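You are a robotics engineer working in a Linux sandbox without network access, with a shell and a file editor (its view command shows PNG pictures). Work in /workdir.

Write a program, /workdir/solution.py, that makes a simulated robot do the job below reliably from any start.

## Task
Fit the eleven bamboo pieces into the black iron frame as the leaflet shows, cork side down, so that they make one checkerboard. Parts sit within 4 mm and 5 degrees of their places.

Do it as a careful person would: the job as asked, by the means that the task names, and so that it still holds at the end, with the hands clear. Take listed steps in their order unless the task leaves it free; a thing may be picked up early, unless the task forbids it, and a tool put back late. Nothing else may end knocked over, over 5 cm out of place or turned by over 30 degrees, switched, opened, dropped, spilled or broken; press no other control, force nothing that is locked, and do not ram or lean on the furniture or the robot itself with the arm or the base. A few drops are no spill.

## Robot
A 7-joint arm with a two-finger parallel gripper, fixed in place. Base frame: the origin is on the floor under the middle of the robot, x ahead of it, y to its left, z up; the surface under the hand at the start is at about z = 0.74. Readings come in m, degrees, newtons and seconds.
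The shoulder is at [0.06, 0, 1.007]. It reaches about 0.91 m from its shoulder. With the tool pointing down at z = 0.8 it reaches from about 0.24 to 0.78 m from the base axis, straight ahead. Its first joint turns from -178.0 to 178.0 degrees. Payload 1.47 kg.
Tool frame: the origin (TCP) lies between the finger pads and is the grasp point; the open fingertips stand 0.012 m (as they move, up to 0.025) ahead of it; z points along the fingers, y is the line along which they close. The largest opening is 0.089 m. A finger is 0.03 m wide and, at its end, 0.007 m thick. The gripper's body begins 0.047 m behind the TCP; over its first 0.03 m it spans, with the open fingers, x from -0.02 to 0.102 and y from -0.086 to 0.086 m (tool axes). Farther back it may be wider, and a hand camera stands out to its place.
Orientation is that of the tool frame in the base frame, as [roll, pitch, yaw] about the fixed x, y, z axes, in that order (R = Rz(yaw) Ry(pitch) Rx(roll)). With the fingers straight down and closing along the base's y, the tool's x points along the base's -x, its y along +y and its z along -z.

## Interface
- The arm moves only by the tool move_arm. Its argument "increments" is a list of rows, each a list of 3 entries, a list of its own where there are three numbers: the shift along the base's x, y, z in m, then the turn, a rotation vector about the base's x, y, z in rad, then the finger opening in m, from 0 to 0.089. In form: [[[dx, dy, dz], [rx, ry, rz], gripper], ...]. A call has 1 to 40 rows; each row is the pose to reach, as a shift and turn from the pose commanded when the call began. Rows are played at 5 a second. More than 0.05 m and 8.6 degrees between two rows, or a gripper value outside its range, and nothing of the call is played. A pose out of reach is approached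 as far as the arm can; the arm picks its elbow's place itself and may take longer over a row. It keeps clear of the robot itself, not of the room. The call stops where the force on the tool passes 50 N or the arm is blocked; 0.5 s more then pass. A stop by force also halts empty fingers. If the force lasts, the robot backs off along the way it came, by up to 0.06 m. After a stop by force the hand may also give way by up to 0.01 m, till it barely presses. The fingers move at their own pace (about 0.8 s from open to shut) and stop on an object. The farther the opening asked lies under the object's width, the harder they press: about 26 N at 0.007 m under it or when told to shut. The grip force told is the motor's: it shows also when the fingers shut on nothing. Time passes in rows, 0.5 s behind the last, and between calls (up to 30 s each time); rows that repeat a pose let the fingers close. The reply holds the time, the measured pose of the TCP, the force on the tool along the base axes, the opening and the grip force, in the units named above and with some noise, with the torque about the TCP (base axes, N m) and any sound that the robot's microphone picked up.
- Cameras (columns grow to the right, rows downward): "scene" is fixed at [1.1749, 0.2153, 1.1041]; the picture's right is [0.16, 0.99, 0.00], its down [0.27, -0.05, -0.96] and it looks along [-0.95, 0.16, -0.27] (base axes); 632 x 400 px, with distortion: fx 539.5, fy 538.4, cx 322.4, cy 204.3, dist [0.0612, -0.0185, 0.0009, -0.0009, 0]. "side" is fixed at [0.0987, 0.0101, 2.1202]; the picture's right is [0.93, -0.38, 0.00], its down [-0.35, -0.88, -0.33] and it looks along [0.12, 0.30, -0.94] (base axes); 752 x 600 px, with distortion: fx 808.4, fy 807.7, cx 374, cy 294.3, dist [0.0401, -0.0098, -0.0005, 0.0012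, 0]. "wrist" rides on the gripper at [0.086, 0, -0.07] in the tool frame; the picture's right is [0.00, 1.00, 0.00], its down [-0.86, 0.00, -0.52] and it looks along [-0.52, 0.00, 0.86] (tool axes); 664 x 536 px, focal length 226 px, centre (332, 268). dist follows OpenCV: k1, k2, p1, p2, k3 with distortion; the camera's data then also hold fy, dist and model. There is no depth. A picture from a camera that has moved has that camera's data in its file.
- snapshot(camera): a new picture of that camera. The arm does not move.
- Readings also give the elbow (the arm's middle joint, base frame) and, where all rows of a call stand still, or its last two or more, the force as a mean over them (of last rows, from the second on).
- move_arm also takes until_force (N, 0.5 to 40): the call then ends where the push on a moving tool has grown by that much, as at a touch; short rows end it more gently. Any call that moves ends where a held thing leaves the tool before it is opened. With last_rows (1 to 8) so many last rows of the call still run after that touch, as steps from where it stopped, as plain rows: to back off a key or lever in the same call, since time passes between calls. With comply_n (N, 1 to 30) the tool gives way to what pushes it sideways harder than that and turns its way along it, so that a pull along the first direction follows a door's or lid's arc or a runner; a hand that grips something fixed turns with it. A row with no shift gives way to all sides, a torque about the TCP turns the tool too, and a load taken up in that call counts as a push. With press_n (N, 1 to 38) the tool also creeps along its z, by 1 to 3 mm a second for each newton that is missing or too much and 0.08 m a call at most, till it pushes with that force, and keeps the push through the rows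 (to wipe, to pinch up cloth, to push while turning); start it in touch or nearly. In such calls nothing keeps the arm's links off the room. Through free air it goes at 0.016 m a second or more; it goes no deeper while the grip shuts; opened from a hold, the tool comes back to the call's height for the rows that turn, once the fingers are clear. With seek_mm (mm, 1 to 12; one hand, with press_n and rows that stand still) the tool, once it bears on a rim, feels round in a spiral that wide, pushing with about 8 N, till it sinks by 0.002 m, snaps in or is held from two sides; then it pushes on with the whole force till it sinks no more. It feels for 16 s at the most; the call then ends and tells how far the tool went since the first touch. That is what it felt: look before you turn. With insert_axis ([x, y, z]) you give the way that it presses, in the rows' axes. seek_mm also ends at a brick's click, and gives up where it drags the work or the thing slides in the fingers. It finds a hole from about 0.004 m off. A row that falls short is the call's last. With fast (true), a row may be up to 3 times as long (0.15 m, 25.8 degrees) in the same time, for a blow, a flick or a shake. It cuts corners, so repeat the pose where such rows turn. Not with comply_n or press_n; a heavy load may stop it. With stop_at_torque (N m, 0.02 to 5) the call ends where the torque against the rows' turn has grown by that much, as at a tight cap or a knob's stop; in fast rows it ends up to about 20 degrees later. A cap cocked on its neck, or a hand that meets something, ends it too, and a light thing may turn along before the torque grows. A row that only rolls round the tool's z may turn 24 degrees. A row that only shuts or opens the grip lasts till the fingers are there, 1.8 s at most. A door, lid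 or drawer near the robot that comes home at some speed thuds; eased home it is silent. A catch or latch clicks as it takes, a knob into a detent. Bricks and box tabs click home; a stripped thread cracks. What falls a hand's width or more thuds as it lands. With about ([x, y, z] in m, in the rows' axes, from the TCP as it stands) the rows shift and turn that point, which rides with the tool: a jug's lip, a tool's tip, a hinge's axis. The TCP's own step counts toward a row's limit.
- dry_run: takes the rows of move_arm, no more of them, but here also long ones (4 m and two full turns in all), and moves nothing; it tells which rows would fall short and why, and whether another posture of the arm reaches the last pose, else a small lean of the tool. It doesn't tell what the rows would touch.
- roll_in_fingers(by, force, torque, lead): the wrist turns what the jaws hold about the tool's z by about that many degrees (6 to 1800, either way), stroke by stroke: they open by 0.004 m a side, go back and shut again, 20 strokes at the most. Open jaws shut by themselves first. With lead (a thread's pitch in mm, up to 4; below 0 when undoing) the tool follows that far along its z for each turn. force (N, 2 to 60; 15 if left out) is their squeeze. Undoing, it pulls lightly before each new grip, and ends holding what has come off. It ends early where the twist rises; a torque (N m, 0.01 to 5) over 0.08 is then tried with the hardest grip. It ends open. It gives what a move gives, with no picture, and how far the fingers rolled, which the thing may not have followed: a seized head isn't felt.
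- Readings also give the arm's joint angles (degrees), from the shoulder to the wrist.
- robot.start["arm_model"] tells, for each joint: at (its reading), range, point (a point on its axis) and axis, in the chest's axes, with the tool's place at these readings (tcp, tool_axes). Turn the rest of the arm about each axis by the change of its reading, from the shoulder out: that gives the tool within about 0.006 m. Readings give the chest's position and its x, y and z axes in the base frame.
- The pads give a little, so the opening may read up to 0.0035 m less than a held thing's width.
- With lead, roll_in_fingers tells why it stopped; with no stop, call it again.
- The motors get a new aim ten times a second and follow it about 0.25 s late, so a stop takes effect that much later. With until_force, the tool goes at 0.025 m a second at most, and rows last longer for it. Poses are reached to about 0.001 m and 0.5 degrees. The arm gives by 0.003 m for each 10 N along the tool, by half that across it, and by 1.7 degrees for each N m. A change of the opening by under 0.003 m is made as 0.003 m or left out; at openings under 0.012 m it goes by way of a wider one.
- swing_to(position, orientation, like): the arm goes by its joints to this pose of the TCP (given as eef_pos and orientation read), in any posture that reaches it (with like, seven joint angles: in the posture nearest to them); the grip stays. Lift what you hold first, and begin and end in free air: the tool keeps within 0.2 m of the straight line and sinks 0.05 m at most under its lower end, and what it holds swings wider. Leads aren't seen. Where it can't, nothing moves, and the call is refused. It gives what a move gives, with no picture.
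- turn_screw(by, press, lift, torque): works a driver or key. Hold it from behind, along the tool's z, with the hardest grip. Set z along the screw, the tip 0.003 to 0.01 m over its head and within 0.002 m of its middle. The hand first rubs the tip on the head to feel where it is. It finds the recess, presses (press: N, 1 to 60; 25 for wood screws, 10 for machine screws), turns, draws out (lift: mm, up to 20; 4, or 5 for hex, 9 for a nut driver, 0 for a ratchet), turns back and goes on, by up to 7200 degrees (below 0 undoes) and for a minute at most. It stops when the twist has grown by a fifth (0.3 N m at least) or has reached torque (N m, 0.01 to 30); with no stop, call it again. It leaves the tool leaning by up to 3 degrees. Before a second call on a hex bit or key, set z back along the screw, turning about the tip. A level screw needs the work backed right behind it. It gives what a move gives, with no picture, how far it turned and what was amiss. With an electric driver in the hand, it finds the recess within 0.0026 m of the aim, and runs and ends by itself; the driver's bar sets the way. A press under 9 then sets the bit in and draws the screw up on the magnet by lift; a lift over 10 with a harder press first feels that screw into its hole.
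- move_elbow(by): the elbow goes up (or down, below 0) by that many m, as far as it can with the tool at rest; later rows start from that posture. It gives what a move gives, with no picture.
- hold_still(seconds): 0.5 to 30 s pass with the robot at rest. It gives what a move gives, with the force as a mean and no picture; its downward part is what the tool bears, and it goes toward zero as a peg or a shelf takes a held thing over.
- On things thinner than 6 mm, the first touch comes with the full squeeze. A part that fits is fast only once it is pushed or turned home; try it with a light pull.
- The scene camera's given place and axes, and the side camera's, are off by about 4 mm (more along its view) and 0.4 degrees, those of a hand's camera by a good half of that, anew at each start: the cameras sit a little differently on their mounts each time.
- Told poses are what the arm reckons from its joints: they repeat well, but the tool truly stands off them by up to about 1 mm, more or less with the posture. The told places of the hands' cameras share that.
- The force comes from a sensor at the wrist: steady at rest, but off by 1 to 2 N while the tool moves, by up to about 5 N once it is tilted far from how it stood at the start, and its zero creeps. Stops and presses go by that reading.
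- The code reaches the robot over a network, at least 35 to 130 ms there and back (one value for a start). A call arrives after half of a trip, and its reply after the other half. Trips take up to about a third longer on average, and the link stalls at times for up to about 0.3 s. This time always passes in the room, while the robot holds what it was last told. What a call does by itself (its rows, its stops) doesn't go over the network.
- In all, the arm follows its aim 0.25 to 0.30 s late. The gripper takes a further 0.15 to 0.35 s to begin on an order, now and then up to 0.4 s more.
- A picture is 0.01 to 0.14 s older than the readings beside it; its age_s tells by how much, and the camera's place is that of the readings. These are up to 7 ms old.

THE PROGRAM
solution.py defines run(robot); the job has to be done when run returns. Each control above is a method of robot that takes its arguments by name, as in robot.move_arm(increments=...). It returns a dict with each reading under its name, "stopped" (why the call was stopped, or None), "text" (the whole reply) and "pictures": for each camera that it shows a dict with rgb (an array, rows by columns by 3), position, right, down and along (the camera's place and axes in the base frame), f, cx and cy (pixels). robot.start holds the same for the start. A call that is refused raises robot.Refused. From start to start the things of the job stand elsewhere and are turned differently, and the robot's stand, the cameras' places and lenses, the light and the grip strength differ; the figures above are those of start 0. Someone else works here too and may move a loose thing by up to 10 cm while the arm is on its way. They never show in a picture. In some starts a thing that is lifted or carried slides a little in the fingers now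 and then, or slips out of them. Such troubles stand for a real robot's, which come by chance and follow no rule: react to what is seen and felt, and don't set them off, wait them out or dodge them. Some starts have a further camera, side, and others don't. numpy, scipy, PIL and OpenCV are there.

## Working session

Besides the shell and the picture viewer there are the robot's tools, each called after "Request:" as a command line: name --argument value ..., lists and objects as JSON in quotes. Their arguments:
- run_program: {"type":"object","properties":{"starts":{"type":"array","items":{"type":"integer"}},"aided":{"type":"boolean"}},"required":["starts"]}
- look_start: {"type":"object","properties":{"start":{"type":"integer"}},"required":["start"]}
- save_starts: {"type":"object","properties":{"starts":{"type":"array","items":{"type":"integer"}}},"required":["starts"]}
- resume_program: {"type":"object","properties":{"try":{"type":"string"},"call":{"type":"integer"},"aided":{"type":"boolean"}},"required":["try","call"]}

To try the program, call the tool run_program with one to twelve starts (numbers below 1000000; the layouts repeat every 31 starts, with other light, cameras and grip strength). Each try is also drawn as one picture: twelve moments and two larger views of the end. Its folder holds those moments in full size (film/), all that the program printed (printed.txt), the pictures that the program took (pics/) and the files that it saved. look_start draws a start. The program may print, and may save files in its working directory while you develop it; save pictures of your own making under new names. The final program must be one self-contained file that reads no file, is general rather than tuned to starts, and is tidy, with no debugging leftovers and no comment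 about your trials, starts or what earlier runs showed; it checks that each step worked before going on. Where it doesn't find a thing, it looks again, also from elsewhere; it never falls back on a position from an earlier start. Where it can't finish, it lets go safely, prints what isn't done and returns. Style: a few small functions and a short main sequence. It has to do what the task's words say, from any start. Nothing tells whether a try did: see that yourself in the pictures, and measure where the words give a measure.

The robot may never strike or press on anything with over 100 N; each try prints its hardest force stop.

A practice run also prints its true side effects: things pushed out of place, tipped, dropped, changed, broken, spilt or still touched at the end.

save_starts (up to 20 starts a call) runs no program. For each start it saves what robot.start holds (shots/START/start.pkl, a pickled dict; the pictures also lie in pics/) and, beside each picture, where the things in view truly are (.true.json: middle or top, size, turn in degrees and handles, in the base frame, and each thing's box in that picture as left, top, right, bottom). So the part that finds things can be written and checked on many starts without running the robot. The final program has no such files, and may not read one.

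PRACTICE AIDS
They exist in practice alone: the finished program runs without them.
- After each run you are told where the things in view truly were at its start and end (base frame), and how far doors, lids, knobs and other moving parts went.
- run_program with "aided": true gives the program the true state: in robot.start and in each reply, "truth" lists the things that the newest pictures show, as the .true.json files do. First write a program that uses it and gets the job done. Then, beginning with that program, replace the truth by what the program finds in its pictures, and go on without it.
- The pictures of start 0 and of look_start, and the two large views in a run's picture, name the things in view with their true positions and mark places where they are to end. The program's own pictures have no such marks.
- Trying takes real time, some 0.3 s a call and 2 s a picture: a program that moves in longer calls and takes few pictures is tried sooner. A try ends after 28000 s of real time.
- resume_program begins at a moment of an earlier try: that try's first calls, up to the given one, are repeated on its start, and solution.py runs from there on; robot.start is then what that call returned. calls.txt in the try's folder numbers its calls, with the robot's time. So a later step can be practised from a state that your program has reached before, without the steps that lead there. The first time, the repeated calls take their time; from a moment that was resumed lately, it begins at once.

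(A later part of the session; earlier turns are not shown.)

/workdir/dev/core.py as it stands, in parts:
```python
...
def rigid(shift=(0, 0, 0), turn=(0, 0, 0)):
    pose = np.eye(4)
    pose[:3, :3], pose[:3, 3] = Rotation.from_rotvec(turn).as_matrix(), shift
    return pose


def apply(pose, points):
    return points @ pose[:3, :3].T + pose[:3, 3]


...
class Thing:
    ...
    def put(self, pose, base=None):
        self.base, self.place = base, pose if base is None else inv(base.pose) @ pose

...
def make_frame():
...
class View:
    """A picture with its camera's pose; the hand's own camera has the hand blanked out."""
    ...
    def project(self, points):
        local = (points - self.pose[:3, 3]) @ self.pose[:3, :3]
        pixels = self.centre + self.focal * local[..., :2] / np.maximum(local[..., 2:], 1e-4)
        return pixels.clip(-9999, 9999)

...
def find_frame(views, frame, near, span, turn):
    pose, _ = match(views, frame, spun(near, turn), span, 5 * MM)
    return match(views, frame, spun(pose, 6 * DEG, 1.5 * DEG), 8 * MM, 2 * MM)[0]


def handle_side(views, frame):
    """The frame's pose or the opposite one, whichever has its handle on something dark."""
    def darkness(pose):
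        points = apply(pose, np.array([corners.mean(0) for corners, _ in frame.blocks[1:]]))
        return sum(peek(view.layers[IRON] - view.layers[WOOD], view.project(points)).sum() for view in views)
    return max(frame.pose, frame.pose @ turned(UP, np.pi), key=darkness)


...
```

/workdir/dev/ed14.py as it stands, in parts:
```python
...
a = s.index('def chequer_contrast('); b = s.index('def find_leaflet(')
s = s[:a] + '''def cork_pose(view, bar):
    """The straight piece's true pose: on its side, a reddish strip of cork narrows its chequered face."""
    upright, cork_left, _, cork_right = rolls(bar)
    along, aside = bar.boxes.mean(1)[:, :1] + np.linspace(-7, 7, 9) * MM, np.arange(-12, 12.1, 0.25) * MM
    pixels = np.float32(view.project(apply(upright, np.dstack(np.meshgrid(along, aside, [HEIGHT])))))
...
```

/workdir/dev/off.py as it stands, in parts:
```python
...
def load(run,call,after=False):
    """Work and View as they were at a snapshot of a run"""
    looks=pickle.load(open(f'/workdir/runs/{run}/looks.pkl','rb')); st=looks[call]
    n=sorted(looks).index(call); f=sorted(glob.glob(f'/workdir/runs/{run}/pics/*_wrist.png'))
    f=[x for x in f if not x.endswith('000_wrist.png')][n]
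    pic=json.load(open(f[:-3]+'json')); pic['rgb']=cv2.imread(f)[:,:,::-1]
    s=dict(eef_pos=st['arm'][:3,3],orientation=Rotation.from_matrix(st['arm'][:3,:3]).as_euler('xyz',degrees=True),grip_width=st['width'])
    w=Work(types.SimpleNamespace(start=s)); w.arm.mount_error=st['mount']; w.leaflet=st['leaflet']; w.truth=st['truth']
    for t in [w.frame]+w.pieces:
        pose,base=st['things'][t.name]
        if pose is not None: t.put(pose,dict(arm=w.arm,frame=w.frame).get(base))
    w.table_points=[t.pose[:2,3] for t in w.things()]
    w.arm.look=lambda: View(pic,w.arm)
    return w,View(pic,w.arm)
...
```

View /workdir/dev/g.png

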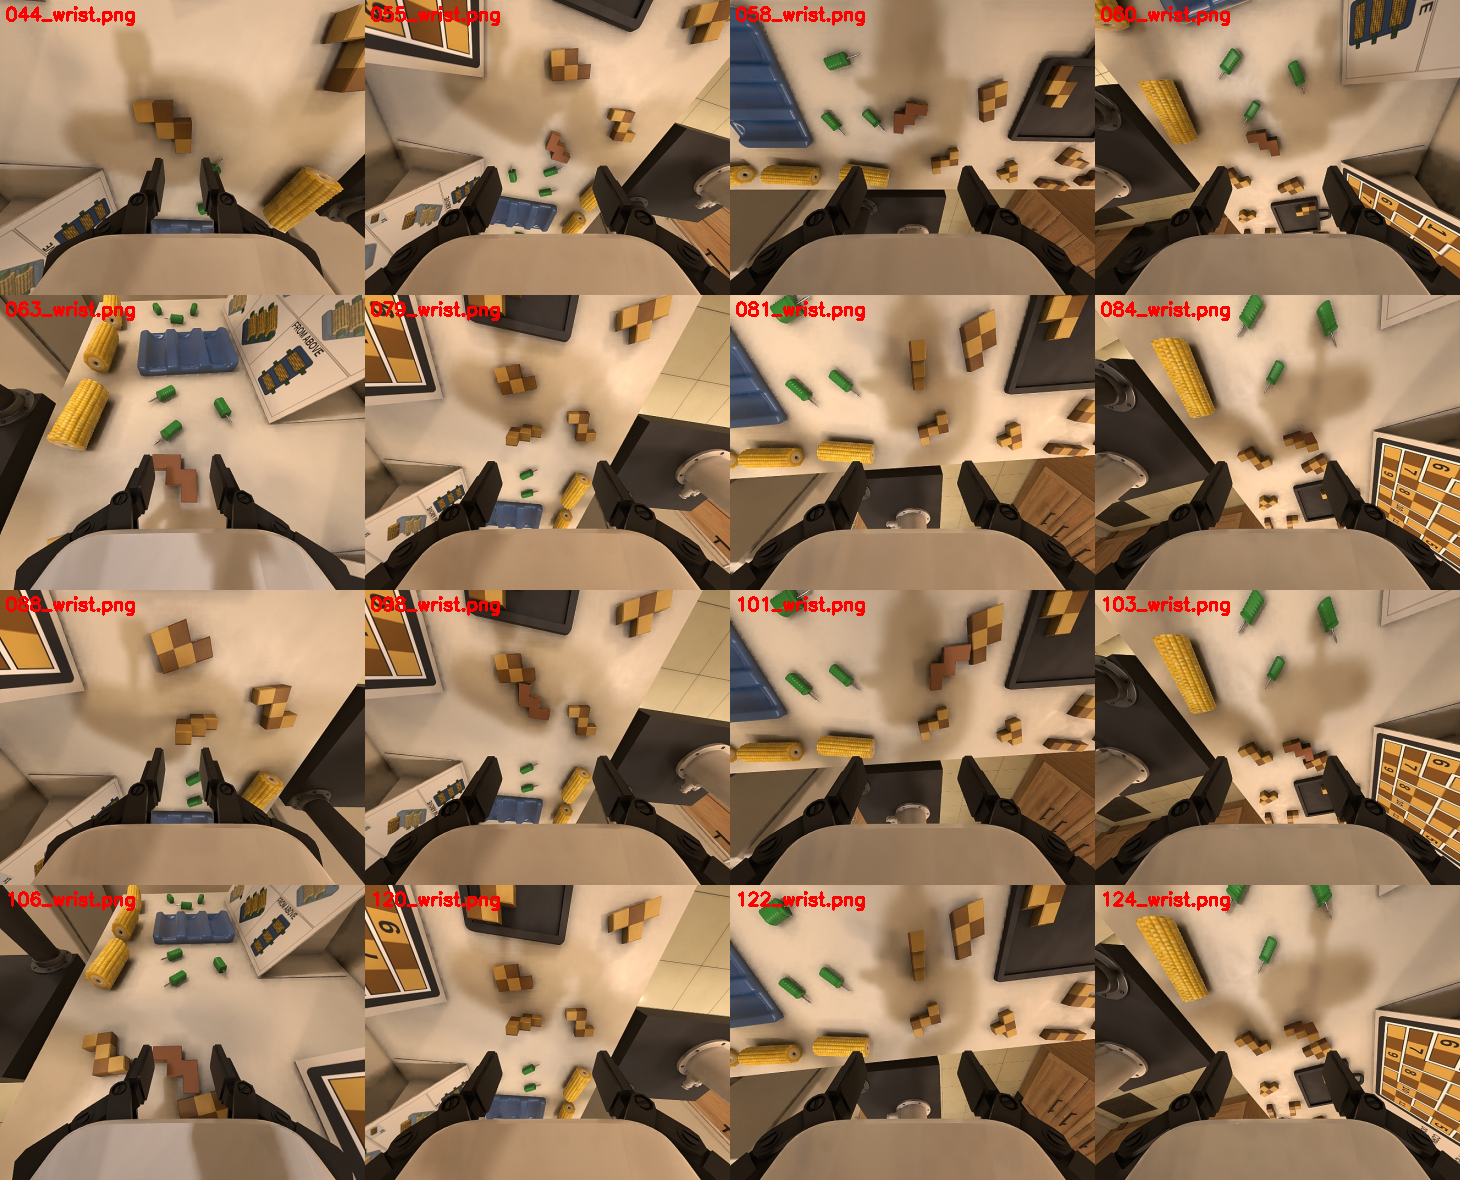

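```bash
cd /workdir/runs/036_start1025/pics; cat > /tmp/top.py <<'E'
import sys,json,cv2,numpy as np
ims=[]
for n in sys.argv[1:]:
    j=json.load(open(n+'.json')); im=cv2.imread(n+'.png')
    R=np.array([j['right'],j['down'],j['along']]); p=np.array(j['position'])
    xs=np.arange(-0.14,0.12,0.0006); ys=np.arange(0.62,0.38,-0.0006)
    P=np.dstack(np.meshgrid(xs,ys,[0.749]))-p
    L=P@R.T
    uv=np.float32(np.array([j['cx'],j['cy']])-.5+j['f']*L[...,:2]/np.maximum(L[...,2:],1e-4))
    o=cv2.remap(im,uv,None,cv2.INTER_CUBIC); cv2.putText(o,n,(5,20),0,.6,(0,0,255),2); ims.append(o)
while len(ims)%3: ims.append(ims[0]*0)
cv2.imwrite('/workdir/dev/g.png',np.vstack([np.hstack(ims[k:k+3]) for k in range(0,len(ims),3)]))
E
python /tmp/top.py 016_wrist 044_wrist 055_wrist 058_wrist 060_wrist 081_wrist
```

```text
(no output)
```

View /workdir/dev/g.png

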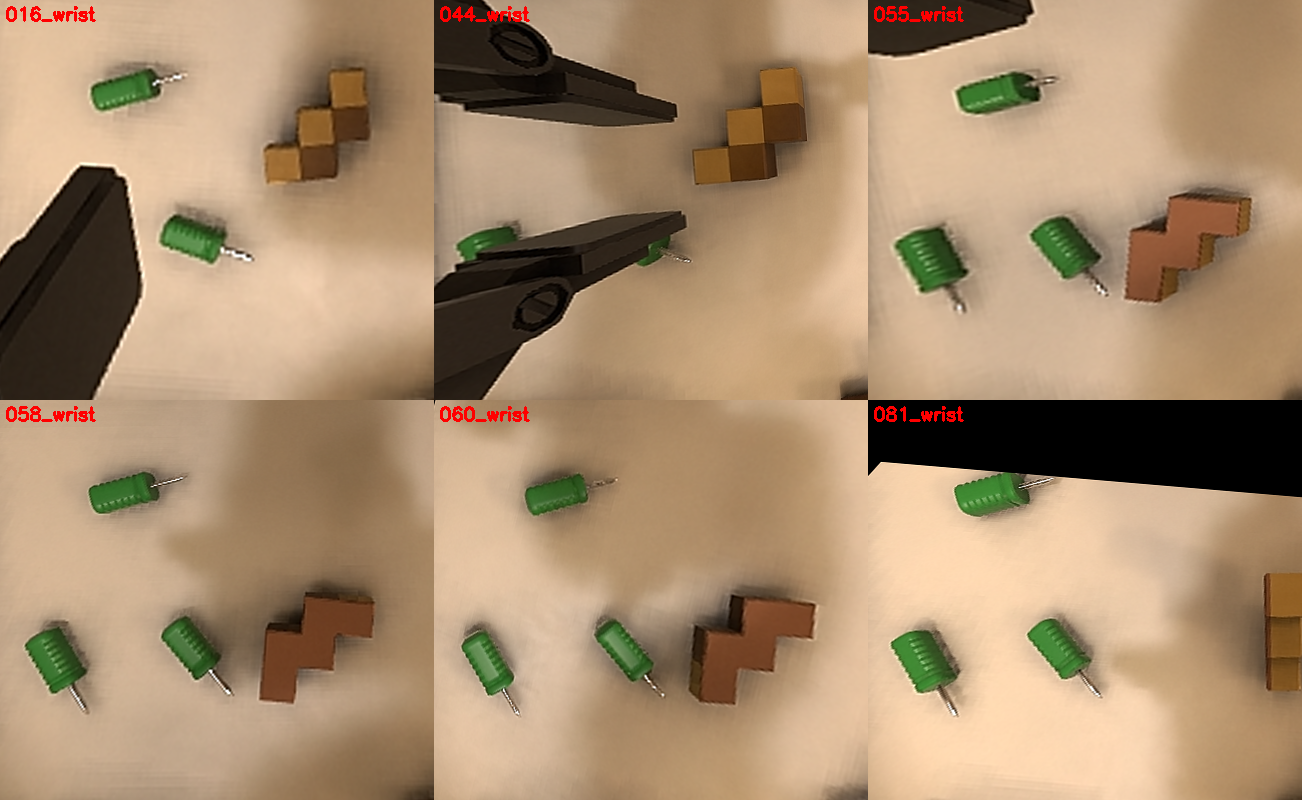

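```bash
cd /workdir/dev; cat > boards.py <<'E'
"""boards.py RUNPREFIX : top views of the finished boards from the last wrist pictures"""
import sys,json,glob,cv2,numpy as np
import core
ims=[]
for run in sorted(glob.glob(f'/workdir/runs/{sys.argv[1]}_start*')):
    names=sorted(glob.glob(run+'/pics/*_wrist.png'),key=lambda n:int(n.split('/')[-1].split('_')[0]))[-3:]
    views=[]
    for n in names:
        j=json.load(open(n[:-4]+'.json')); j['rgb']=cv2.imread(n)[...,::-1]
        views.append(core.View(j))
    v=views[1]
    # where the middle view looks at the table
    p=v.pose[:3,3]; a=v.pose[:3,2]; c=p+a*(0.768-p[2])/a[2]
    frame=core.make_frame()
    pose=core.find_frame(views,frame,core.rigid((*c[:2],core.TABLE)),0.2,np.pi); frame.put(pose); pose=core.handle_side(views,frame)
    xs=np.arange(-0.11,0.11,0.0006); ys=np.arange(0.125,-0.09,-0.0006)
    P=core.apply(pose,np.dstack(np.meshgrid(xs,ys,[0.028])))
    v=min(views,key=lambda v:np.linalg.norm(v.pose[:2,3]-pose[:2,3]))
    o=cv2.remap(np.uint8(v.rgb)[...,::-1].copy(),np.float32(v.project(P)),None,cv2.INTER_CUBIC)
    cv2.putText(o,run.split('start')[-1],(5,20),0,.7,(0,0,255),2); ims.append(o)
while len(ims)%4: ims.append(ims[0]*0)
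cv2.imwrite('g.png',np.vstack([np.hstack(ims[k:k+4]) for k in range(0,len(ims),4)]))
E
python boards.py 036
```

```text
(no output)
```

View /workdir/dev/g.png

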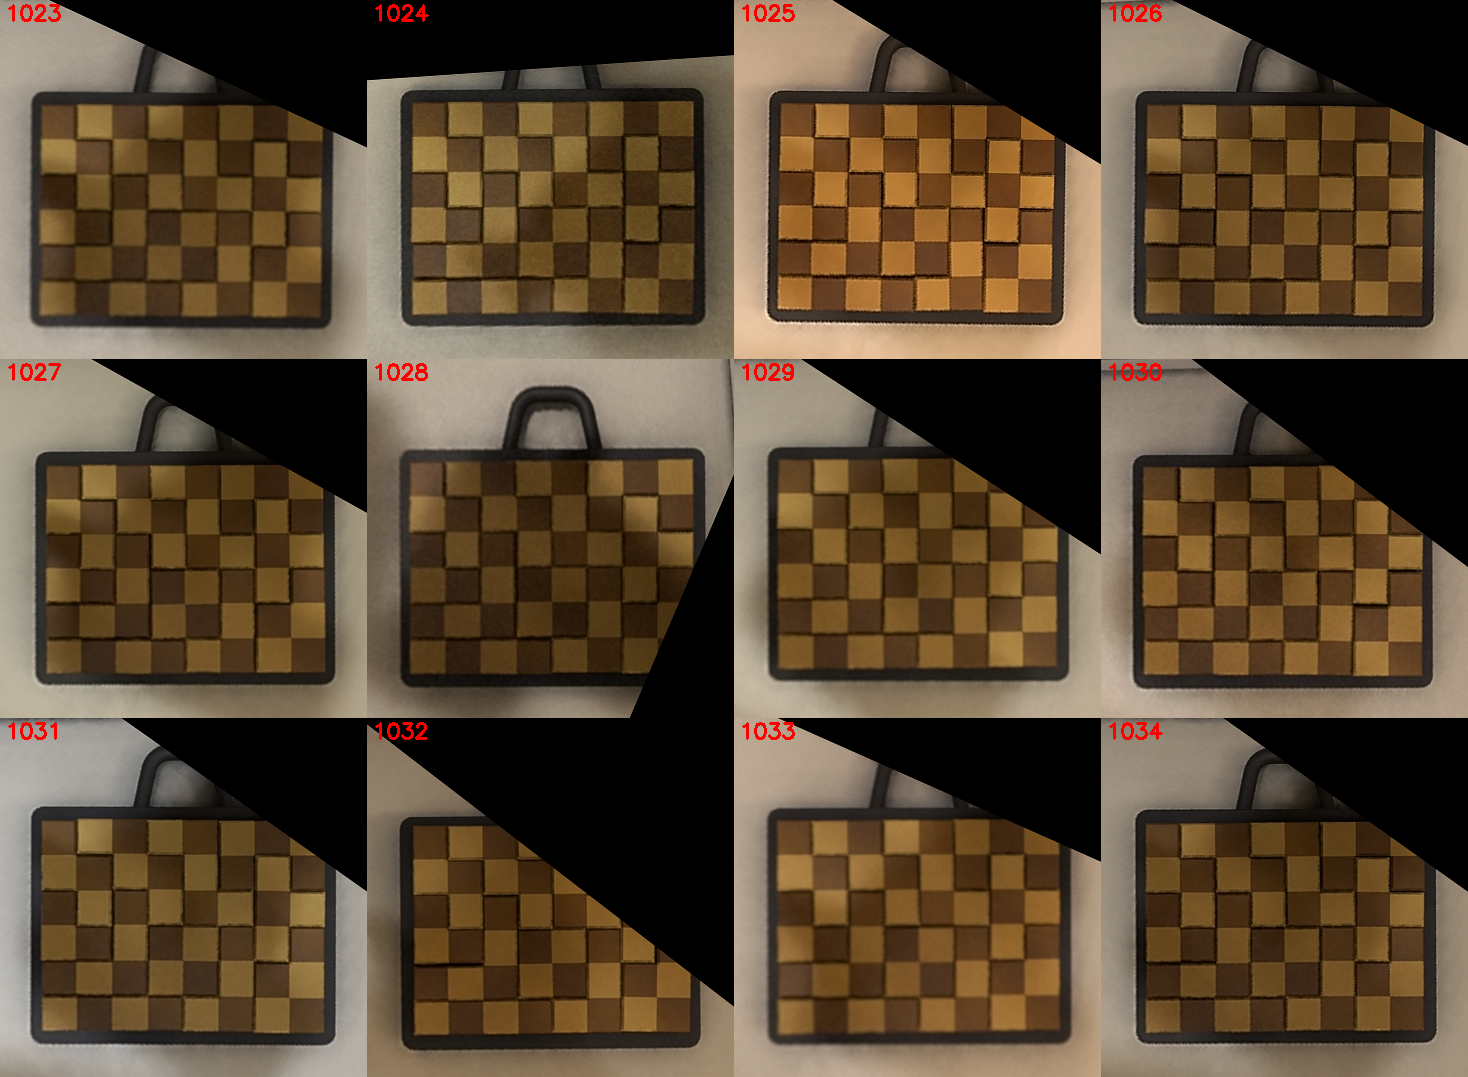

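Request:
run_program --starts '[1035,1036,1037,1038,1039,1040,1041,1042,1043,1044,1045,1046]' --aided false

```text
start 1035: the program ran to its end; ended at 661 s after 338 calls; force stops 0; side effects: none; picture: runs/037_start1035/film.png
truly, at the start (base frame, m): iron frame middle [0.406, 0.517, 0.749], turned 1.0 degrees; long bamboo piece middle [0.386, 0.363, 0.75], turned -45.0 degrees; square bamboo piece middle [0.668, 0.465, 0.75], turned -125.0 degrees; corner bamboo piece middle [0.365, 0.281, 0.75], turned 19.0 degrees; hooked bamboo piece middle [0.258, 0.305, 0.75], turned 142.0 degrees; stepped bamboo piece middle [0.604, 0.337, 0.75], turned -162.0 degrees; tee bamboo piece middle [0.204, 0.446, 0.75], turned -147.0 degrees; notched bamboo piece middle [0.578, 0.467, 0.75], turned -164.0 degrees; thick bamboo piece middle [0.22, 0.551, 0.75], turned -159.0 degrees; zigzag bamboo piece middle [0.118, 0.542, 0.75], turned -100.0 degrees; angle bamboo piece middle [0.663, 0.624, 0.75], turned -158.0 degrees; crooked bamboo piece middle [0.16, 0.326, 0.75], turned -95.0 degrees
truly, at the end (base frame, m): iron frame middle [0.406, 0.517, 0.749], turned 1.0 degrees; long bamboo piece middle [0.364, 0.443, 0.758], turned 0.0 degrees; square bamboo piece middle [0.406, 0.475, 0.758], turned 1.0 degrees; corner bamboo piece middle [0.342, 0.495, 0.758], turned 0.0 degrees; hooked bamboo piece middle [0.426, 0.464, 0.758], turned 1.0 degrees; stepped bamboo piece middle [0.342, 0.526, 0.758], turned 0.0 degrees; tee bamboo piece middle [0.468, 0.507, 0.758], turned 1.0 degrees; notched bamboo piece middle [0.457, 0.538, 0.758], turned 0.0 degrees; thick bamboo piece middle [0.468, 0.465, 0.758], turned 1.0 degrees; zigzag bamboo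 piece middle [0.374, 0.527, 0.758], turned 0.0 degrees; angle bamboo piece middle [0.353, 0.485, 0.758], turned 0.0 degrees; crooked bamboo piece middle [0.415, 0.527, 0.758], turned 0.0 degrees; leaflet middle [0.389, 0.729, 0.873], turned -1.0 degrees; corn holder middle [0.034, 0.47, 0.749], turned 160.0 degrees; corn holder middle [-0.007, 0.566, 0.749], turned -165.0 degrees; half corn cob middle [-0.01, 0.328, 0.762], turned -10.0 degrees
All eleven pieces sit in the frame.

start 1036: the program ran to its end; ended at 391 s after 231 calls; force stops 0; side effects: none; picture: runs/037_start1036/film.png
truly, at the start (base frame, m): iron frame middle [0.403, 0.407, 0.749], turned -42.0 degrees; long bamboo piece middle [0.181, 0.403, 0.75], turned -152.0 degrees; square bamboo piece middle [0.281, 0.298, 0.75], turned 88.0 degrees; corner bamboo piece middle [0.584, 0.344, 0.75], turned -150.0 degrees; hooked bamboo piece middle [0.17, 0.497, 0.75], turned 117.0 degrees; stepped bamboo piece middle [0.353, 0.226, 0.75], turned 79.0 degrees; tee bamboo piece middle [0.248, 0.533, 0.75], turned 41.0 degrees; notched bamboo piece middle [0.52, 0.249, 0.75], turned -114.0 degrees; thick bamboo piece middle [0.293, 0.725, 0.75], turned -45.0 degrees; zigzag bamboo piece middle [0.316, 0.61, 0.75], turned 89.0 degrees; angle bamboo piece middle [0.448, 0.171, 0.75], turned -99.0 degrees; crooked bamboo piece middle [0.082, 0.539, 0.75], turned -80.0 degrees; half corn cob middle [-0.023, 0.628, 0.762], turned -55.0 degrees; corn holder middle [0.109, 0.698, 0.749], turned 115.0 degrees; corn holder middle [0.036, 0.748, 0.749], turned 75.0 degrees; half corn cob middle [-0.15, 0.755, 0.762], turned -49.0 degrees
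truly, at the end (base frame, m): iron frame middle [0.403, 0.407, 0.749], turned -42.0 degrees; long bamboo piece middle [0.323, 0.38, 0.758], turned -42.0 degrees; square bamboo piece middle [0.375, 0.375, 0.758], turned 138.0 degrees; corner bamboo piece middle [0.341, 0.433, 0.758], turned -42.0 degrees; hooked bamboo piece middle [0.384, 0.354, 0.758], turned -42.0 degrees; stepped bamboo piece middle [0.363, 0.456, 0.758], turned -42.0 degrees; tee bamboo piece middle [0.443, 0.357, 0.758], turned -42.0 degrees; notched bamboo piece middle [0.456, 0.387, 0.758], turned -42.0 degrees; thick bamboo piece middle [0.416, 0.326, 0.758], turned -42.0 degrees; zigzag bamboo piece middle [0.386, 0.435, 0.758], turned -41.0 degrees; angle bamboo piece middle [0.343, 0.418, 0.758], turned -42.0 degrees; crooked bamboo piece middle [0.418, 0.407, 0.758], turned -42.0 degrees; leaflet middle [0.561, 0.604, 0.873], turned -46.0 degrees; corn holder middle [0.109, 0.698, 0.749], turned 115.0 degrees; half corn cob middle [-0.023, 0.628, 0.762], turned -55.0 degrees
All eleven pieces sit in the frame.

start 1037: the program ran to its end; ended at 438 s after 248 calls; force stops 0; side effects: none; picture: runs/037_start1037/film.png
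truly, at the start (base frame, m): iron frame middle [0.334, 0.505, 0.749], turned 2.0 degrees; long bamboo piece middle [0.217, 0.324, 0.75], turned 70.0 degrees; square bamboo piece middle [0.141, 0.302, 0.75], turned -174.0 degrees; corner bamboo piece middle [0.508, 0.31, 0.75], turned 170.0 degrees; hooked bamboo piece middle [0.409, 0.309, 0.75], turned -88.0 degrees; stepped bamboo piece middle [0.527, 0.478, 0.75], turned 132.0 degrees; tee bamboo piece middle [0.028, 0.651, 0.75], turned -175.0 degrees; notched bamboo piece middle [0.604, 0.586, 0.75], turned 112.0 degrees; thick bamboo piece middle [0.145, 0.597, 0.75], turned 80.0 degrees; zigzag bamboo piece middle [0.117, 0.519, 0.75], turned 0.0 degrees; angle bamboo piece middle [0.588, 0.344, 0.75], turned 72.0 degrees; crooked bamboo piece middle [0.118, 0.405, 0.75], turned -20.0 degrees; corn holder middle [-0.017, 0.47, 0.749], turned 160.0 degrees; half corn cob middle [-0.06, 0.328, 0.762], turned -10.0 degrees; corn holder middle [-0.103, 0.454, 0.749], turned 120.0 degrees; corn holder middle [-0.057, 0.566, 0.749], turned -165.0 degrees
truly, at the end (base frame, m): iron frame middle [0.334, 0.505, 0.749], turned 2.0 degrees; long bamboo piece middle [0.295, 0.429, 0.758], turned 2.0 degrees; square bamboo piece middle [0.336, 0.462, 0.758], turned 2.0 degrees; corner bamboo piece middle [0.271, 0.48, 0.758], turned 2.0 degrees; hooked bamboo piece middle [0.357, 0.452, 0.758], turned 2.0 degrees; stepped bamboo piece middle [0.27, 0.511, 0.758], turned 2.0 degrees; tee bamboo piece middle [0.397, 0.496, 0.758], turned 2.0 degrees; notched bamboo piece middle [0.386, 0.527, 0.758], turned 2.0 degrees; thick bamboo piece middle [0.399, 0.455, 0.758], turned 2.0 degrees; zigzag bamboo piece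 middle [0.302, 0.513, 0.758], turned 2.0 degrees; angle bamboo piece middle [0.282, 0.47, 0.758], turned 2.0 degrees; crooked bamboo piece middle [0.344, 0.515, 0.758], turned 2.0 degrees; leaflet middle [0.36, 0.737, 0.873], turned 0.0 degrees; corn holder middle [-0.017, 0.47, 0.749], turned 160.0 degrees; corn holder middle [-0.057, 0.566, 0.749], turned -165.0 degrees; half corn cob middle [-0.06, 0.328, 0.762], turned -10.0 degrees
All eleven pieces sit in the frame.

start 1038: the program ran to its end; ended at 513 s after 280 calls; force stops 0; side effects: none; picture: runs/037_start1038/film.png
truly, at the start (base frame, m): iron frame middle [0.518, 0.51, 0.749], turned 85.0 degrees; long bamboo piece middle [0.438, 0.331, 0.75], turned -87.0 degrees; square bamboo piece middle [0.495, 0.362, 0.75], turned -177.0 degrees; corner bamboo piece middle [0.712, 0.295, 0.75], turned -2.0 degrees; hooked bamboo piece middle [0.576, 0.318, 0.75], turned -100.0 degrees; stepped bamboo piece middle [0.695, 0.368, 0.75], turned 42.0 degrees; tee bamboo piece middle [0.329, 0.367, 0.75], turned -127.0 degrees; notched bamboo piece middle [0.69, 0.579, 0.75], turned -24.0 degrees; thick bamboo piece middle [0.36, 0.484, 0.75], turned 116.0 degrees; zigzag bamboo piece middle [0.189, 0.555, 0.75], turned -130.0 degrees; angle bamboo piece middle [0.697, 0.461, 0.75], turned 74.0 degrees; crooked bamboo piece middle [0.176, 0.329, 0.75], turned -87.0 degrees
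truly, at the end (base frame, m): iron frame middle [0.518, 0.51, 0.749], turned 85.0 degrees; long bamboo piece middle [0.588, 0.462, 0.758], turned 85.0 degrees; square bamboo piece middle [0.56, 0.507, 0.758], turned 85.0 degrees; corner bamboo piece middle [0.533, 0.446, 0.758], turned 85.0 degrees; hooked bamboo piece middle [0.572, 0.526, 0.758], turned 85.0 degrees; stepped bamboo piece middle [0.502, 0.448, 0.758], turned 85.0 degrees; tee bamboo piece middle [0.535, 0.571, 0.758], turned 84.0 degrees; notched bamboo piece middle [0.502, 0.564, 0.758], turned 85.0 degrees; thick bamboo piece middle [0.577, 0.568, 0.758], turned 86.0 degrees; zigzag bamboo piece middle [0.505, 0.48, 0.758], turned 85.0 degrees; angle bamboo piece middle [0.545, 0.455, 0.758], turned 86.0 degrees; crooked bamboo piece middle [0.509, 0.521, 0.758], turned 85.0 degrees; leaflet middle [0.466, 0.731, 0.873], turned -1.0 degrees; corn holder middle [0.083, 0.47, 0.749], turned 160.0 degrees; corn holder middle [0.043, 0.566, 0.749], turned -165.0 degrees; half corn cob middle [0.04, 0.328, 0.762], turned -10.0 degrees
All eleven pieces sit in the frame.

start 1039: the program ran to its end; ended at 394 s after 219 calls; force stops 0; side effects: none; picture: runs/037_start1039/film.png
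truly, at the start (base frame, m): iron frame middle [0.314, 0.487, 0.749], turned -4.0 degrees; long bamboo piece middle [0.458, 0.308, 0.75], turned 170.0 degrees; square bamboo piece middle [0.37, 0.324, 0.75], turned -27.0 degrees; corner bamboo piece middle [0.468, 0.378, 0.75], turned -179.0 degrees; hooked bamboo piece middle [0.255, 0.324, 0.75], turned -93.0 degrees; stepped bamboo piece middle [0.509, 0.488, 0.75], turned 138.0 degrees; tee bamboo piece middle [0.126, 0.39, 0.75], turned 20.0 degrees; notched bamboo piece middle [0.577, 0.401, 0.75], turned -86.0 degrees; thick bamboo piece middle [-0.009, 0.601, 0.75], turned -83.0 degrees; zigzag bamboo piece middle [0.141, 0.568, 0.75], turned 111.0 degrees; angle bamboo piece middle [0.566, 0.307, 0.75], turned -167.0 degrees; crooked bamboo piece middle [0.038, 0.423, 0.75], turned 94.0 degrees
truly, at the end (base frame, m): iron frame middle [0.314, 0.487, 0.749], turned -4.0 degrees; long bamboo piece middle [0.267, 0.415, 0.758], turned -4.0 degrees; square bamboo piece middle [0.312, 0.443, 0.758], turned -4.0 degrees; corner bamboo piece middle [0.25, 0.469, 0.758], turned -4.0 degrees; hooked bamboo piece middle [0.331, 0.432, 0.758], turned -4.0 degrees; stepped bamboo piece middle [0.252, 0.501, 0.758], turned -4.0 degrees; tee bamboo piece middle [0.376, 0.471, 0.758], turned -4.0 degrees; notched bamboo piece middle [0.368, 0.503, 0.758], turned -4.0 degrees; thick bamboo piece middle [0.374, 0.429, 0.758], turned -4.0 degrees; zigzag bamboo piece middle [0.283, 0.498, 0.758], turned -4.0 degrees; angle bamboo piece middle [0.26, 0.458, 0.758], turned -3.0 degrees; crooked bamboo piece middle [0.325, 0.495, 0.758], turned 176.0 degrees; leaflet middle [0.335, 0.729, 0.873], turned 2.0 degrees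; corn holder middle [-0.066, 0.47, 0.749], turned 160.0 degrees; half corn cob middle [-0.11, 0.328, 0.762], turned -10.0 degrees; corn holder middle [-0.107, 0.566, 0.749], turned -165.0 degrees
All eleven pieces sit in the frame.

start 1040: the program ran to its end; ended at 387 s after 225 calls; force stops 0; side effects: none; picture: runs/037_start1040/film.png
truly, at the start (base frame, m): iron frame middle [0.41, 0.565, 0.749], turned 0.0 degrees; long bamboo piece middle [0.312, 0.355, 0.75], turned -134.0 degrees; square bamboo piece middle [0.501, 0.365, 0.75], turned 39.0 degrees; corner bamboo piece middle [0.669, 0.354, 0.75], turned -96.0 degrees; hooked bamboo piece middle [0.416, 0.349, 0.75], turned 33.0 degrees; stepped bamboo piece middle [0.612, 0.476, 0.75], turned -34.0 degrees; tee bamboo piece middle [0.233, 0.52, 0.75], turned 167.0 degrees; notched bamboo piece middle [0.621, 0.59, 0.75], turned 57.0 degrees; thick bamboo piece middle [0.221, 0.613, 0.75], turned 96.0 degrees; zigzag bamboo piece middle [0.122, 0.677, 0.75], turned -48.0 degrees; angle bamboo piece middle [0.587, 0.359, 0.75], turned 112.0 degrees; crooked bamboo piece middle [0.205, 0.375, 0.75], turned -173.0 degrees
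truly, at the end (base frame, m): iron frame middle [0.41, 0.565, 0.749], turned 0.0 degrees; long bamboo piece middle [0.368, 0.49, 0.758], turned 0.0 degrees; square bamboo piece middle [0.41, 0.522, 0.758], turned -180.0 degrees; corner bamboo piece middle [0.347, 0.543, 0.758], turned 0.0 degrees; hooked bamboo piece middle [0.431, 0.512, 0.758], turned 0.0 degrees; stepped bamboo piece middle [0.347, 0.575, 0.758], turned 0.0 degrees; tee bamboo piece middle [0.473, 0.554, 0.758], turned 0.0 degrees; notched bamboo piece middle [0.463, 0.585, 0.758], turned 0.0 degrees; thick bamboo piece middle [0.473, 0.511, 0.758], turned -1.0 degrees; zigzag bamboo piece middle [0.378, 0.575, 0.758], turned 0.0 degrees; angle bamboo piece middle [0.358, 0.532, 0.758], turned 0.0 degrees; crooked bamboo piece middle [0.42, 0.575, 0.758], turned 1.0 degrees; leaflet middle [0.424, 0.781, 0.873], turned 1.0 degrees; corn holder middle [0.034, 0.52, 0.749], turned 160.0 degrees; corn holder middle [-0.007, 0.616, 0.749], turned -165.0 degrees; half corn cob middle [-0.01, 0.378, 0.762], turned -10.0 degrees
All eleven pieces sit in the frame.

start 1041: the program ran to its end; ended at 405 s after 238 calls; force stops 0; side effects: none; picture: runs/037_start1041/film.png
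truly, at the start (base frame, m): iron frame middle [0.405, 0.508, 0.749], turned -6.0 degrees; long bamboo piece middle [0.388, 0.334, 0.75], turned 49.0 degrees; square bamboo piece middle [0.102, 0.345, 0.75], turned 178.0 degrees; corner bamboo piece middle [0.584, 0.435, 0.75], turned 152.0 degrees; hooked bamboo piece middle [0.154, 0.57, 0.75], turned -101.0 degrees; stepped bamboo piece middle [0.665, 0.313, 0.75], turned -177.0 degrees; tee bamboo piece middle [0.244, 0.31, 0.75], turned 11.0 degrees; notched bamboo piece middle [0.551, 0.574, 0.75], turned 93.0 degrees; thick bamboo piece middle [0.251, 0.587, 0.75], turned 90.0 degrees; zigzag bamboo piece middle [0.127, 0.49, 0.75], turned -5.0 degrees; angle bamboo piece middle [0.54, 0.327, 0.75], turned 129.0 degrees; crooked bamboo piece middle [0.222, 0.424, 0.75], turned 170.0 degrees; half corn cob middle [-0.01, 0.328, 0.762], turned -10.0 degrees; corn holder middle [0.034, 0.47, 0.749], turned 160.0 degrees; corn holder middle [-0.053, 0.454, 0.749], turned 120.0 degrees; corn holder middle [-0.007, 0.566, 0.749], turned -165.0 degrees
truly, at the end (base frame, m): iron frame middle [0.405, 0.508, 0.749], turned -6.0 degrees; long bamboo piece middle [0.355, 0.439, 0.758], turned -6.0 degrees; square bamboo piece middle [0.399, 0.466, 0.758], turned -5.0 degrees; corner bamboo piece middle [0.34, 0.493, 0.758], turned -6.0 degrees; hooked bamboo piece middle [0.42, 0.453, 0.758], turned -6.0 degrees; stepped bamboo piece middle [0.343, 0.524, 0.758], turned -6.0 degrees; tee bamboo piece middle [0.466, 0.491, 0.758], turned -6.0 degrees; notched bamboo piece middle [0.459, 0.522, 0.758], turned -6.0 degrees; thick bamboo piece middle [0.462, 0.449, 0.758], turned -6.0 degrees; zigzag bamboo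 piece middle [0.375, 0.521, 0.758], turned -6.0 degrees; angle bamboo piece middle [0.349, 0.482, 0.758], turned -5.0 degrees; crooked bamboo piece middle [0.416, 0.516, 0.758], turned 174.0 degrees; leaflet middle [0.41, 0.737, 0.873], turned 0.0 degrees; corn holder middle [0.034, 0.47, 0.749], turned 160.0 degrees; corn holder middle [-0.007, 0.566, 0.749], turned -165.0 degrees; half corn cob middle [-0.01, 0.328, 0.762], turned -10.0 degrees
All eleven pieces sit in the frame.

start 1042: the program ran to its end; ended at 453 s after 260 calls; force stops 0; side effects: none; picture: runs/037_start1042/film.png
truly, at the start (base frame, m): iron frame middle [0.372, 0.511, 0.749], turned 0.0 degrees; long bamboo piece middle [0.205, 0.46, 0.75], turned -1.0 degrees; square bamboo piece middle [0.09, 0.324, 0.75], turned 116.0 degrees; corner bamboo piece middle [0.575, 0.581, 0.75], turned 31.0 degrees; hooked bamboo piece middle [0.179, 0.398, 0.75], turned -55.0 degrees; stepped bamboo piece middle [0.371, 0.304, 0.75], turned -118.0 degrees; tee bamboo piece middle [0.202, 0.525, 0.75], turned 119.0 degrees; notched bamboo piece middle [0.6, 0.336, 0.75], turned 77.0 degrees; thick bamboo piece middle [0.279, 0.307, 0.75], turned -59.0 degrees; zigzag bamboo piece middle [0.065, 0.581, 0.75], turned 177.0 degrees; angle bamboo piece middle [0.477, 0.34, 0.75], turned 31.0 degrees; crooked bamboo piece middle [0.077, 0.445, 0.75], turned 113.0 degrees
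truly, at the end (base frame, m): iron frame middle [0.372, 0.511, 0.749], turned 0.0 degrees; long bamboo piece middle [0.329, 0.437, 0.758], turned 0.0 degrees; square bamboo piece middle [0.371, 0.468, 0.758], turned 180.0 degrees; corner bamboo piece middle [0.308, 0.49, 0.758], turned 0.0 degrees; hooked bamboo piece middle [0.392, 0.458, 0.758], turned -1.0 degrees; stepped bamboo piece middle [0.309, 0.522, 0.758], turned -1.0 degrees; tee bamboo piece middle [0.434, 0.5, 0.758], turned -1.0 degrees; notched bamboo piece middle [0.424, 0.531, 0.758], turned 0.0 degrees; thick bamboo piece middle [0.433, 0.457, 0.758], turned -1.0 degrees; zigzag bamboo piece middle [0.341, 0.521, 0.758], turned 0.0 degrees; angle bamboo piece middle [0.319, 0.479, 0.758], turned -1.0 degrees; crooked bamboo piece middle [0.382, 0.521, 0.758], turned 180.0 degrees; leaflet middle [0.36, 0.737, 0.873], turned 0.0 degrees; corn holder middle [-0.017, 0.47, 0.749], turned 160.0 degrees; corn holder middle [-0.057, 0.566, 0.749], turned -165.0 degrees; half corn cob middle [-0.06, 0.328, 0.762], turned -10.0 degrees
All eleven pieces sit in the frame.

start 1043: the program ran to its end; ended at 467 s after 264 calls; force stops 0; side effects: none; picture: runs/037_start1043/film.png
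truly, at the start (base frame, m): iron frame middle [0.722, -0.049, 0.749], turned -95.0 degrees; long bamboo piece middle [0.773, 0.132, 0.75], turned -111.0 degrees; square bamboo piece middle [0.61, 0.096, 0.75], turned 148.0 degrees; corner bamboo piece middle [0.708, -0.214, 0.75], turned 158.0 degrees; hooked bamboo piece middle [0.648, 0.274, 0.75], turned -4.0 degrees; stepped bamboo piece middle [0.819, -0.217, 0.75], turned -101.0 degrees; tee bamboo piece middle [0.528, 0.045, 0.75], turned -15.0 degrees; notched bamboo piece middle [0.606, -0.215, 0.75], turned -61.0 degrees; thick bamboo piece middle [0.823, 0.303, 0.75], turned 61.0 degrees; zigzag bamboo piece middle [0.673, 0.183, 0.75], turned 29.0 degrees; angle bamboo piece middle [0.491, -0.162, 0.75], turned 74.0 degrees; crooked bamboo piece middle [0.509, 0.314, 0.75], turned -21.0 degrees
truly, at the end (base frame, m): iron frame middle [0.722, -0.049, 0.749], turned -95.0 degrees; long bamboo piece middle [0.651, -0.001, 0.758], turned -95.0 degrees; square bamboo piece middle [0.679, -0.045, 0.758], turned 86.0 degrees; corner bamboo piece middle [0.705, 0.016, 0.758], turned -95.0 degrees; hooked bamboo piece middle [0.667, -0.065, 0.758], turned -95.0 degrees; stepped bamboo piece middle [0.736, 0.013, 0.758], turned -95.0 degrees; tee bamboo piece middle [0.705, -0.111, 0.758], turned -96.0 degrees; notched bamboo piece middle [0.737, -0.104, 0.758], turned -95.0 degrees; thick bamboo piece middle [0.663, -0.107, 0.758], turned -95.0 degrees; zigzag bamboo piece middle [0.734, -0.019, 0.758], turned -94.0 degrees; angle bamboo piece middle [0.693, 0.006, 0.758], turned -95.0 degrees; crooked bamboo piece middle [0.731, -0.061, 0.758], turned -95.0 degrees; leaflet middle [0.937, 0.04,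 0.873], turned -90.0 degrees
All eleven pieces sit in the frame.

start 1044: the program ran to its end; ended at 412 s after 241 calls; force stops 0; side effects: none; picture: runs/037_start1044/film.png
truly, at the start (base frame, m): iron frame middle [0.317, 0.597, 0.749], turned -1.0 degrees; long bamboo piece middle [0.518, 0.385, 0.75], turned -145.0 degrees; square bamboo piece middle [0.539, 0.567, 0.75], turned 56.0 degrees; corner bamboo piece middle [0.477, 0.482, 0.75], turned 178.0 degrees; hooked bamboo piece middle [0.157, 0.399, 0.75], turned 116.0 degrees; stepped bamboo piece middle [0.464, 0.555, 0.75], turned -12.0 degrees; tee bamboo piece middle [0.142, 0.511, 0.75], turned -10.0 degrees; notched bamboo piece middle [0.285, 0.409, 0.75], turned -11.0 degrees; thick bamboo piece middle [0.113, 0.661, 0.75], turned -113.0 degrees; zigzag bamboo piece middle [0.021, 0.397, 0.75], turned -3.0 degrees; angle bamboo piece middle [0.504, 0.678, 0.75], turned -112.0 degrees; crooked bamboo piece middle [0.035, 0.525, 0.75], turned 105.0 degrees; half corn cob middle [-0.11, 0.428, 0.762], turned -10.0 degrees
truly, at the end (base frame, m): iron frame middle [0.317, 0.597, 0.749], turned -1.0 degrees; long bamboo piece middle [0.274, 0.523, 0.758], turned -1.0 degrees; square bamboo piece middle [0.317, 0.554, 0.758], turned 179.0 degrees; corner bamboo piece middle [0.254, 0.576, 0.758], turned -2.0 degrees; hooked bamboo piece middle [0.337, 0.544, 0.758], turned -1.0 degrees; stepped bamboo piece middle [0.254, 0.607, 0.758], turned -1.0 degrees; tee bamboo piece middle [0.38, 0.584, 0.758], turned -1.0 degrees; notched bamboo piece middle [0.37, 0.616, 0.758], turned -1.0 degrees; thick bamboo piece middle [0.379, 0.542, 0.758], turned -1.0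 degrees; zigzag bamboo piece middle [0.286, 0.607, 0.758], turned 0.0 degrees; angle bamboo piece middle [0.264, 0.565, 0.758], turned -1.0 degrees; crooked bamboo piece middle [0.327, 0.606, 0.758], turned 180.0 degrees; leaflet middle [0.31, 0.837, 0.873], turned 0.0 degrees; corn holder middle [-0.066, 0.57, 0.749], turned 160.0 degrees; half corn cob middle [-0.11, 0.428, 0.762], turned -10.0 degrees; corn holder middle [-0.107, 0.666, 0.749], turned -165.0 degrees
All eleven pieces sit in the frame.

start 1045: the program ran to its end; ended at 407 s after 245 calls; force stops 0; side effects: none; picture: runs/037_start1045/film.png
truly, at the start (base frame, m): iron frame middle [0.368, 0.497, 0.749], turned 0.0 degrees; long bamboo piece middle [0.358, 0.362, 0.75], turned 6.0 degrees; square bamboo piece middle [0.292, 0.3, 0.75], turned 149.0 degrees; corner bamboo piece middle [0.375, 0.295, 0.75], turned -29.0 degrees; hooked bamboo piece middle [0.212, 0.323, 0.75], turned -155.0 degrees; stepped bamboo piece middle [0.517, 0.36, 0.75], turned -145.0 degrees; tee bamboo piece middle [0.216, 0.448, 0.75], turned 95.0 degrees; notched bamboo piece middle [0.542, 0.532, 0.75], turned -127.0 degrees; thick bamboo piece middle [0.222, 0.515, 0.75], turned -97.0 degrees; zigzag bamboo piece middle [0.107, 0.427, 0.75], turned -115.0 degrees; angle bamboo piece middle [0.617, 0.434, 0.75], turned 104.0 degrees; crooked bamboo piece middle [0.081, 0.321, 0.75], turned -42.0 degrees; corn holder middle [-0.016, 0.47, 0.749], turned 160.0 degrees; corn holder middle [-0.057, 0.566, 0.749], turned -165.0 degrees; corn holder middle [-0.103, 0.454, 0.749], turned 120.0 degrees; half corn cob middle [-0.06, 0.328, 0.762], turned -10.0 degrees
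truly, at the end (base frame, m): iron frame middle [0.368, 0.497, 0.749], turned 0.0 degrees; long bamboo piece middle [0.325, 0.422, 0.758], turned -1.0 degrees; square bamboo piece middle [0.368, 0.454, 0.758], turned -180.0 degrees; corner bamboo piece middle [0.305, 0.475, 0.758], turned 0.0 degrees; hooked bamboo piece middle [0.388, 0.444, 0.758], turned 0.0 degrees; stepped bamboo piece middle [0.305, 0.506, 0.758], turned 0.0 degrees; tee bamboo piece middle [0.43, 0.485, 0.758], turned -1.0 degrees; notched bamboo piece middle [0.42, 0.517, 0.758], turned 0.0 degrees; thick bamboo piece middle [0.43, 0.443, 0.758], turned 0.0 degrees; zigzag bamboo piece middle [0.336, 0.506, 0.758], turned 0.0 degrees; angle bamboo piece middle [0.315, 0.464, 0.758], turned 0.0 degrees; crooked bamboo piece middle [0.378, 0.507, 0.758], turned 0.0 degrees; leaflet middle [0.36, 0.73, 0.873], turned -2.0 degrees; corn holder middle [-0.016, 0.47, 0.749], turned 160.0 degrees; corn holder middle [-0.057, 0.566, 0.749], turned -165.0 degrees; half corn cob middle [-0.06, 0.328, 0.762], turned -10.0 degrees
All eleven pieces sit in the frame.

start 1046: the program ran to its end; ended at 419 s after 235 calls; force stops 0; side effects: none; picture: runs/037_start1046/film.png
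truly, at the start (base frame, m): iron frame middle [0.398, 0.57, 0.749], turned 2.0 degrees; long bamboo piece middle [0.465, 0.324, 0.75], turned 8.0 degrees; square bamboo piece middle [0.654, 0.347, 0.75], turned 80.0 degrees; corner bamboo piece middle [0.544, 0.573, 0.75], turned -125.0 degrees; hooked bamboo piece middle [0.164, 0.358, 0.75], turned 108.0 degrees; stepped bamboo piece middle [0.431, 0.415, 0.75], turned -1.0 degrees; tee bamboo piece middle [0.505, 0.4, 0.75], turned 2.0 degrees; notched bamboo piece middle [0.643, 0.584, 0.75], turned 122.0 degrees; thick bamboo piece middle [0.136, 0.651, 0.75], turned -93.0 degrees; zigzag bamboo piece middle [0.24, 0.529, 0.75], turned -158.0 degrees; angle bamboo piece middle [0.621, 0.447, 0.75], turned 170.0 degrees; crooked bamboo piece middle [0.349, 0.375, 0.75], turned -158.0 degrees; half corn cob middle [-0.01, 0.378, 0.762], turned -10.0 degrees; corn holder middle [0.034, 0.52, 0.749], turned 160.0 degrees; leaflet middle [0.41, 0.787, 0.873], turned 0.0 degrees
truly, at the end (base frame, m): iron frame middle [0.398, 0.57, 0.749], turned 2.0 degrees; long bamboo piece middle [0.358, 0.495, 0.758], turned 2.0 degrees; square bamboo piece middle [0.399, 0.528, 0.758], turned -178.0 degrees; corner bamboo piece middle [0.336, 0.546, 0.758], turned 2.0 degrees; hooked bamboo piece middle [0.42, 0.518, 0.758], turned 2.0 degrees; stepped bamboo piece middle [0.335, 0.578, 0.758], turned 2.0 degrees; tee bamboo piece middle [0.462, 0.561, 0.758], turned 3.0 degrees; notched bamboo piece middle [0.45, 0.592, 0.758], turned 2.0 degrees; thick bamboo piece middle [0.463, 0.519, 0.758], turned 2.0 degrees; zigzag bamboo piece middle [0.367, 0.579, 0.758], turned 2.0 degrees; angle bamboo piece middle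 [0.346, 0.536, 0.758], turned 2.0 degrees; crooked bamboo piece middle [0.408, 0.58, 0.758], turned 2.0 degrees; leaflet middle [0.41, 0.787, 0.873], turned 0.0 degrees; corn holder middle [0.034, 0.52, 0.749], turned 160.0 degrees; corn holder middle [-0.007, 0.616, 0.749], turned -165.0 degrees; half corn cob middle [-0.01, 0.378, 0.762], turned -10.0 degrees
All eleven pieces sit in the frame.
```

```bash
cd /workdir/dev; diff core.py ../solution.py && echo same; ls -d ../runs/03[6-9]* | tr '\n' ' '; python boards.py 037
```

```text
same
../runs/036_start1023 ../runs/036_start1024 ../runs/036_start1025 ../runs/036_start1026 ../runs/036_start1027 ../runs/036_start1028 ../runs/036_start1029 ../runs/036_start1030 ../runs/036_start1031 ../runs/036_start1032 ../runs/036_start1033 ../runs/036_start1034 ../runs/037_start1035 ../runs/037_start1036 ../runs/037_start1037 ../runs/037_start1038 ../runs/037_start1039 ../runs/037_start1040 ../runs/037_start1041 ../runs/037_start1042 ../runs/037_start1043 ../runs/037_start1044 ../runs/037_start1045 ../runs/037_start1046 
```

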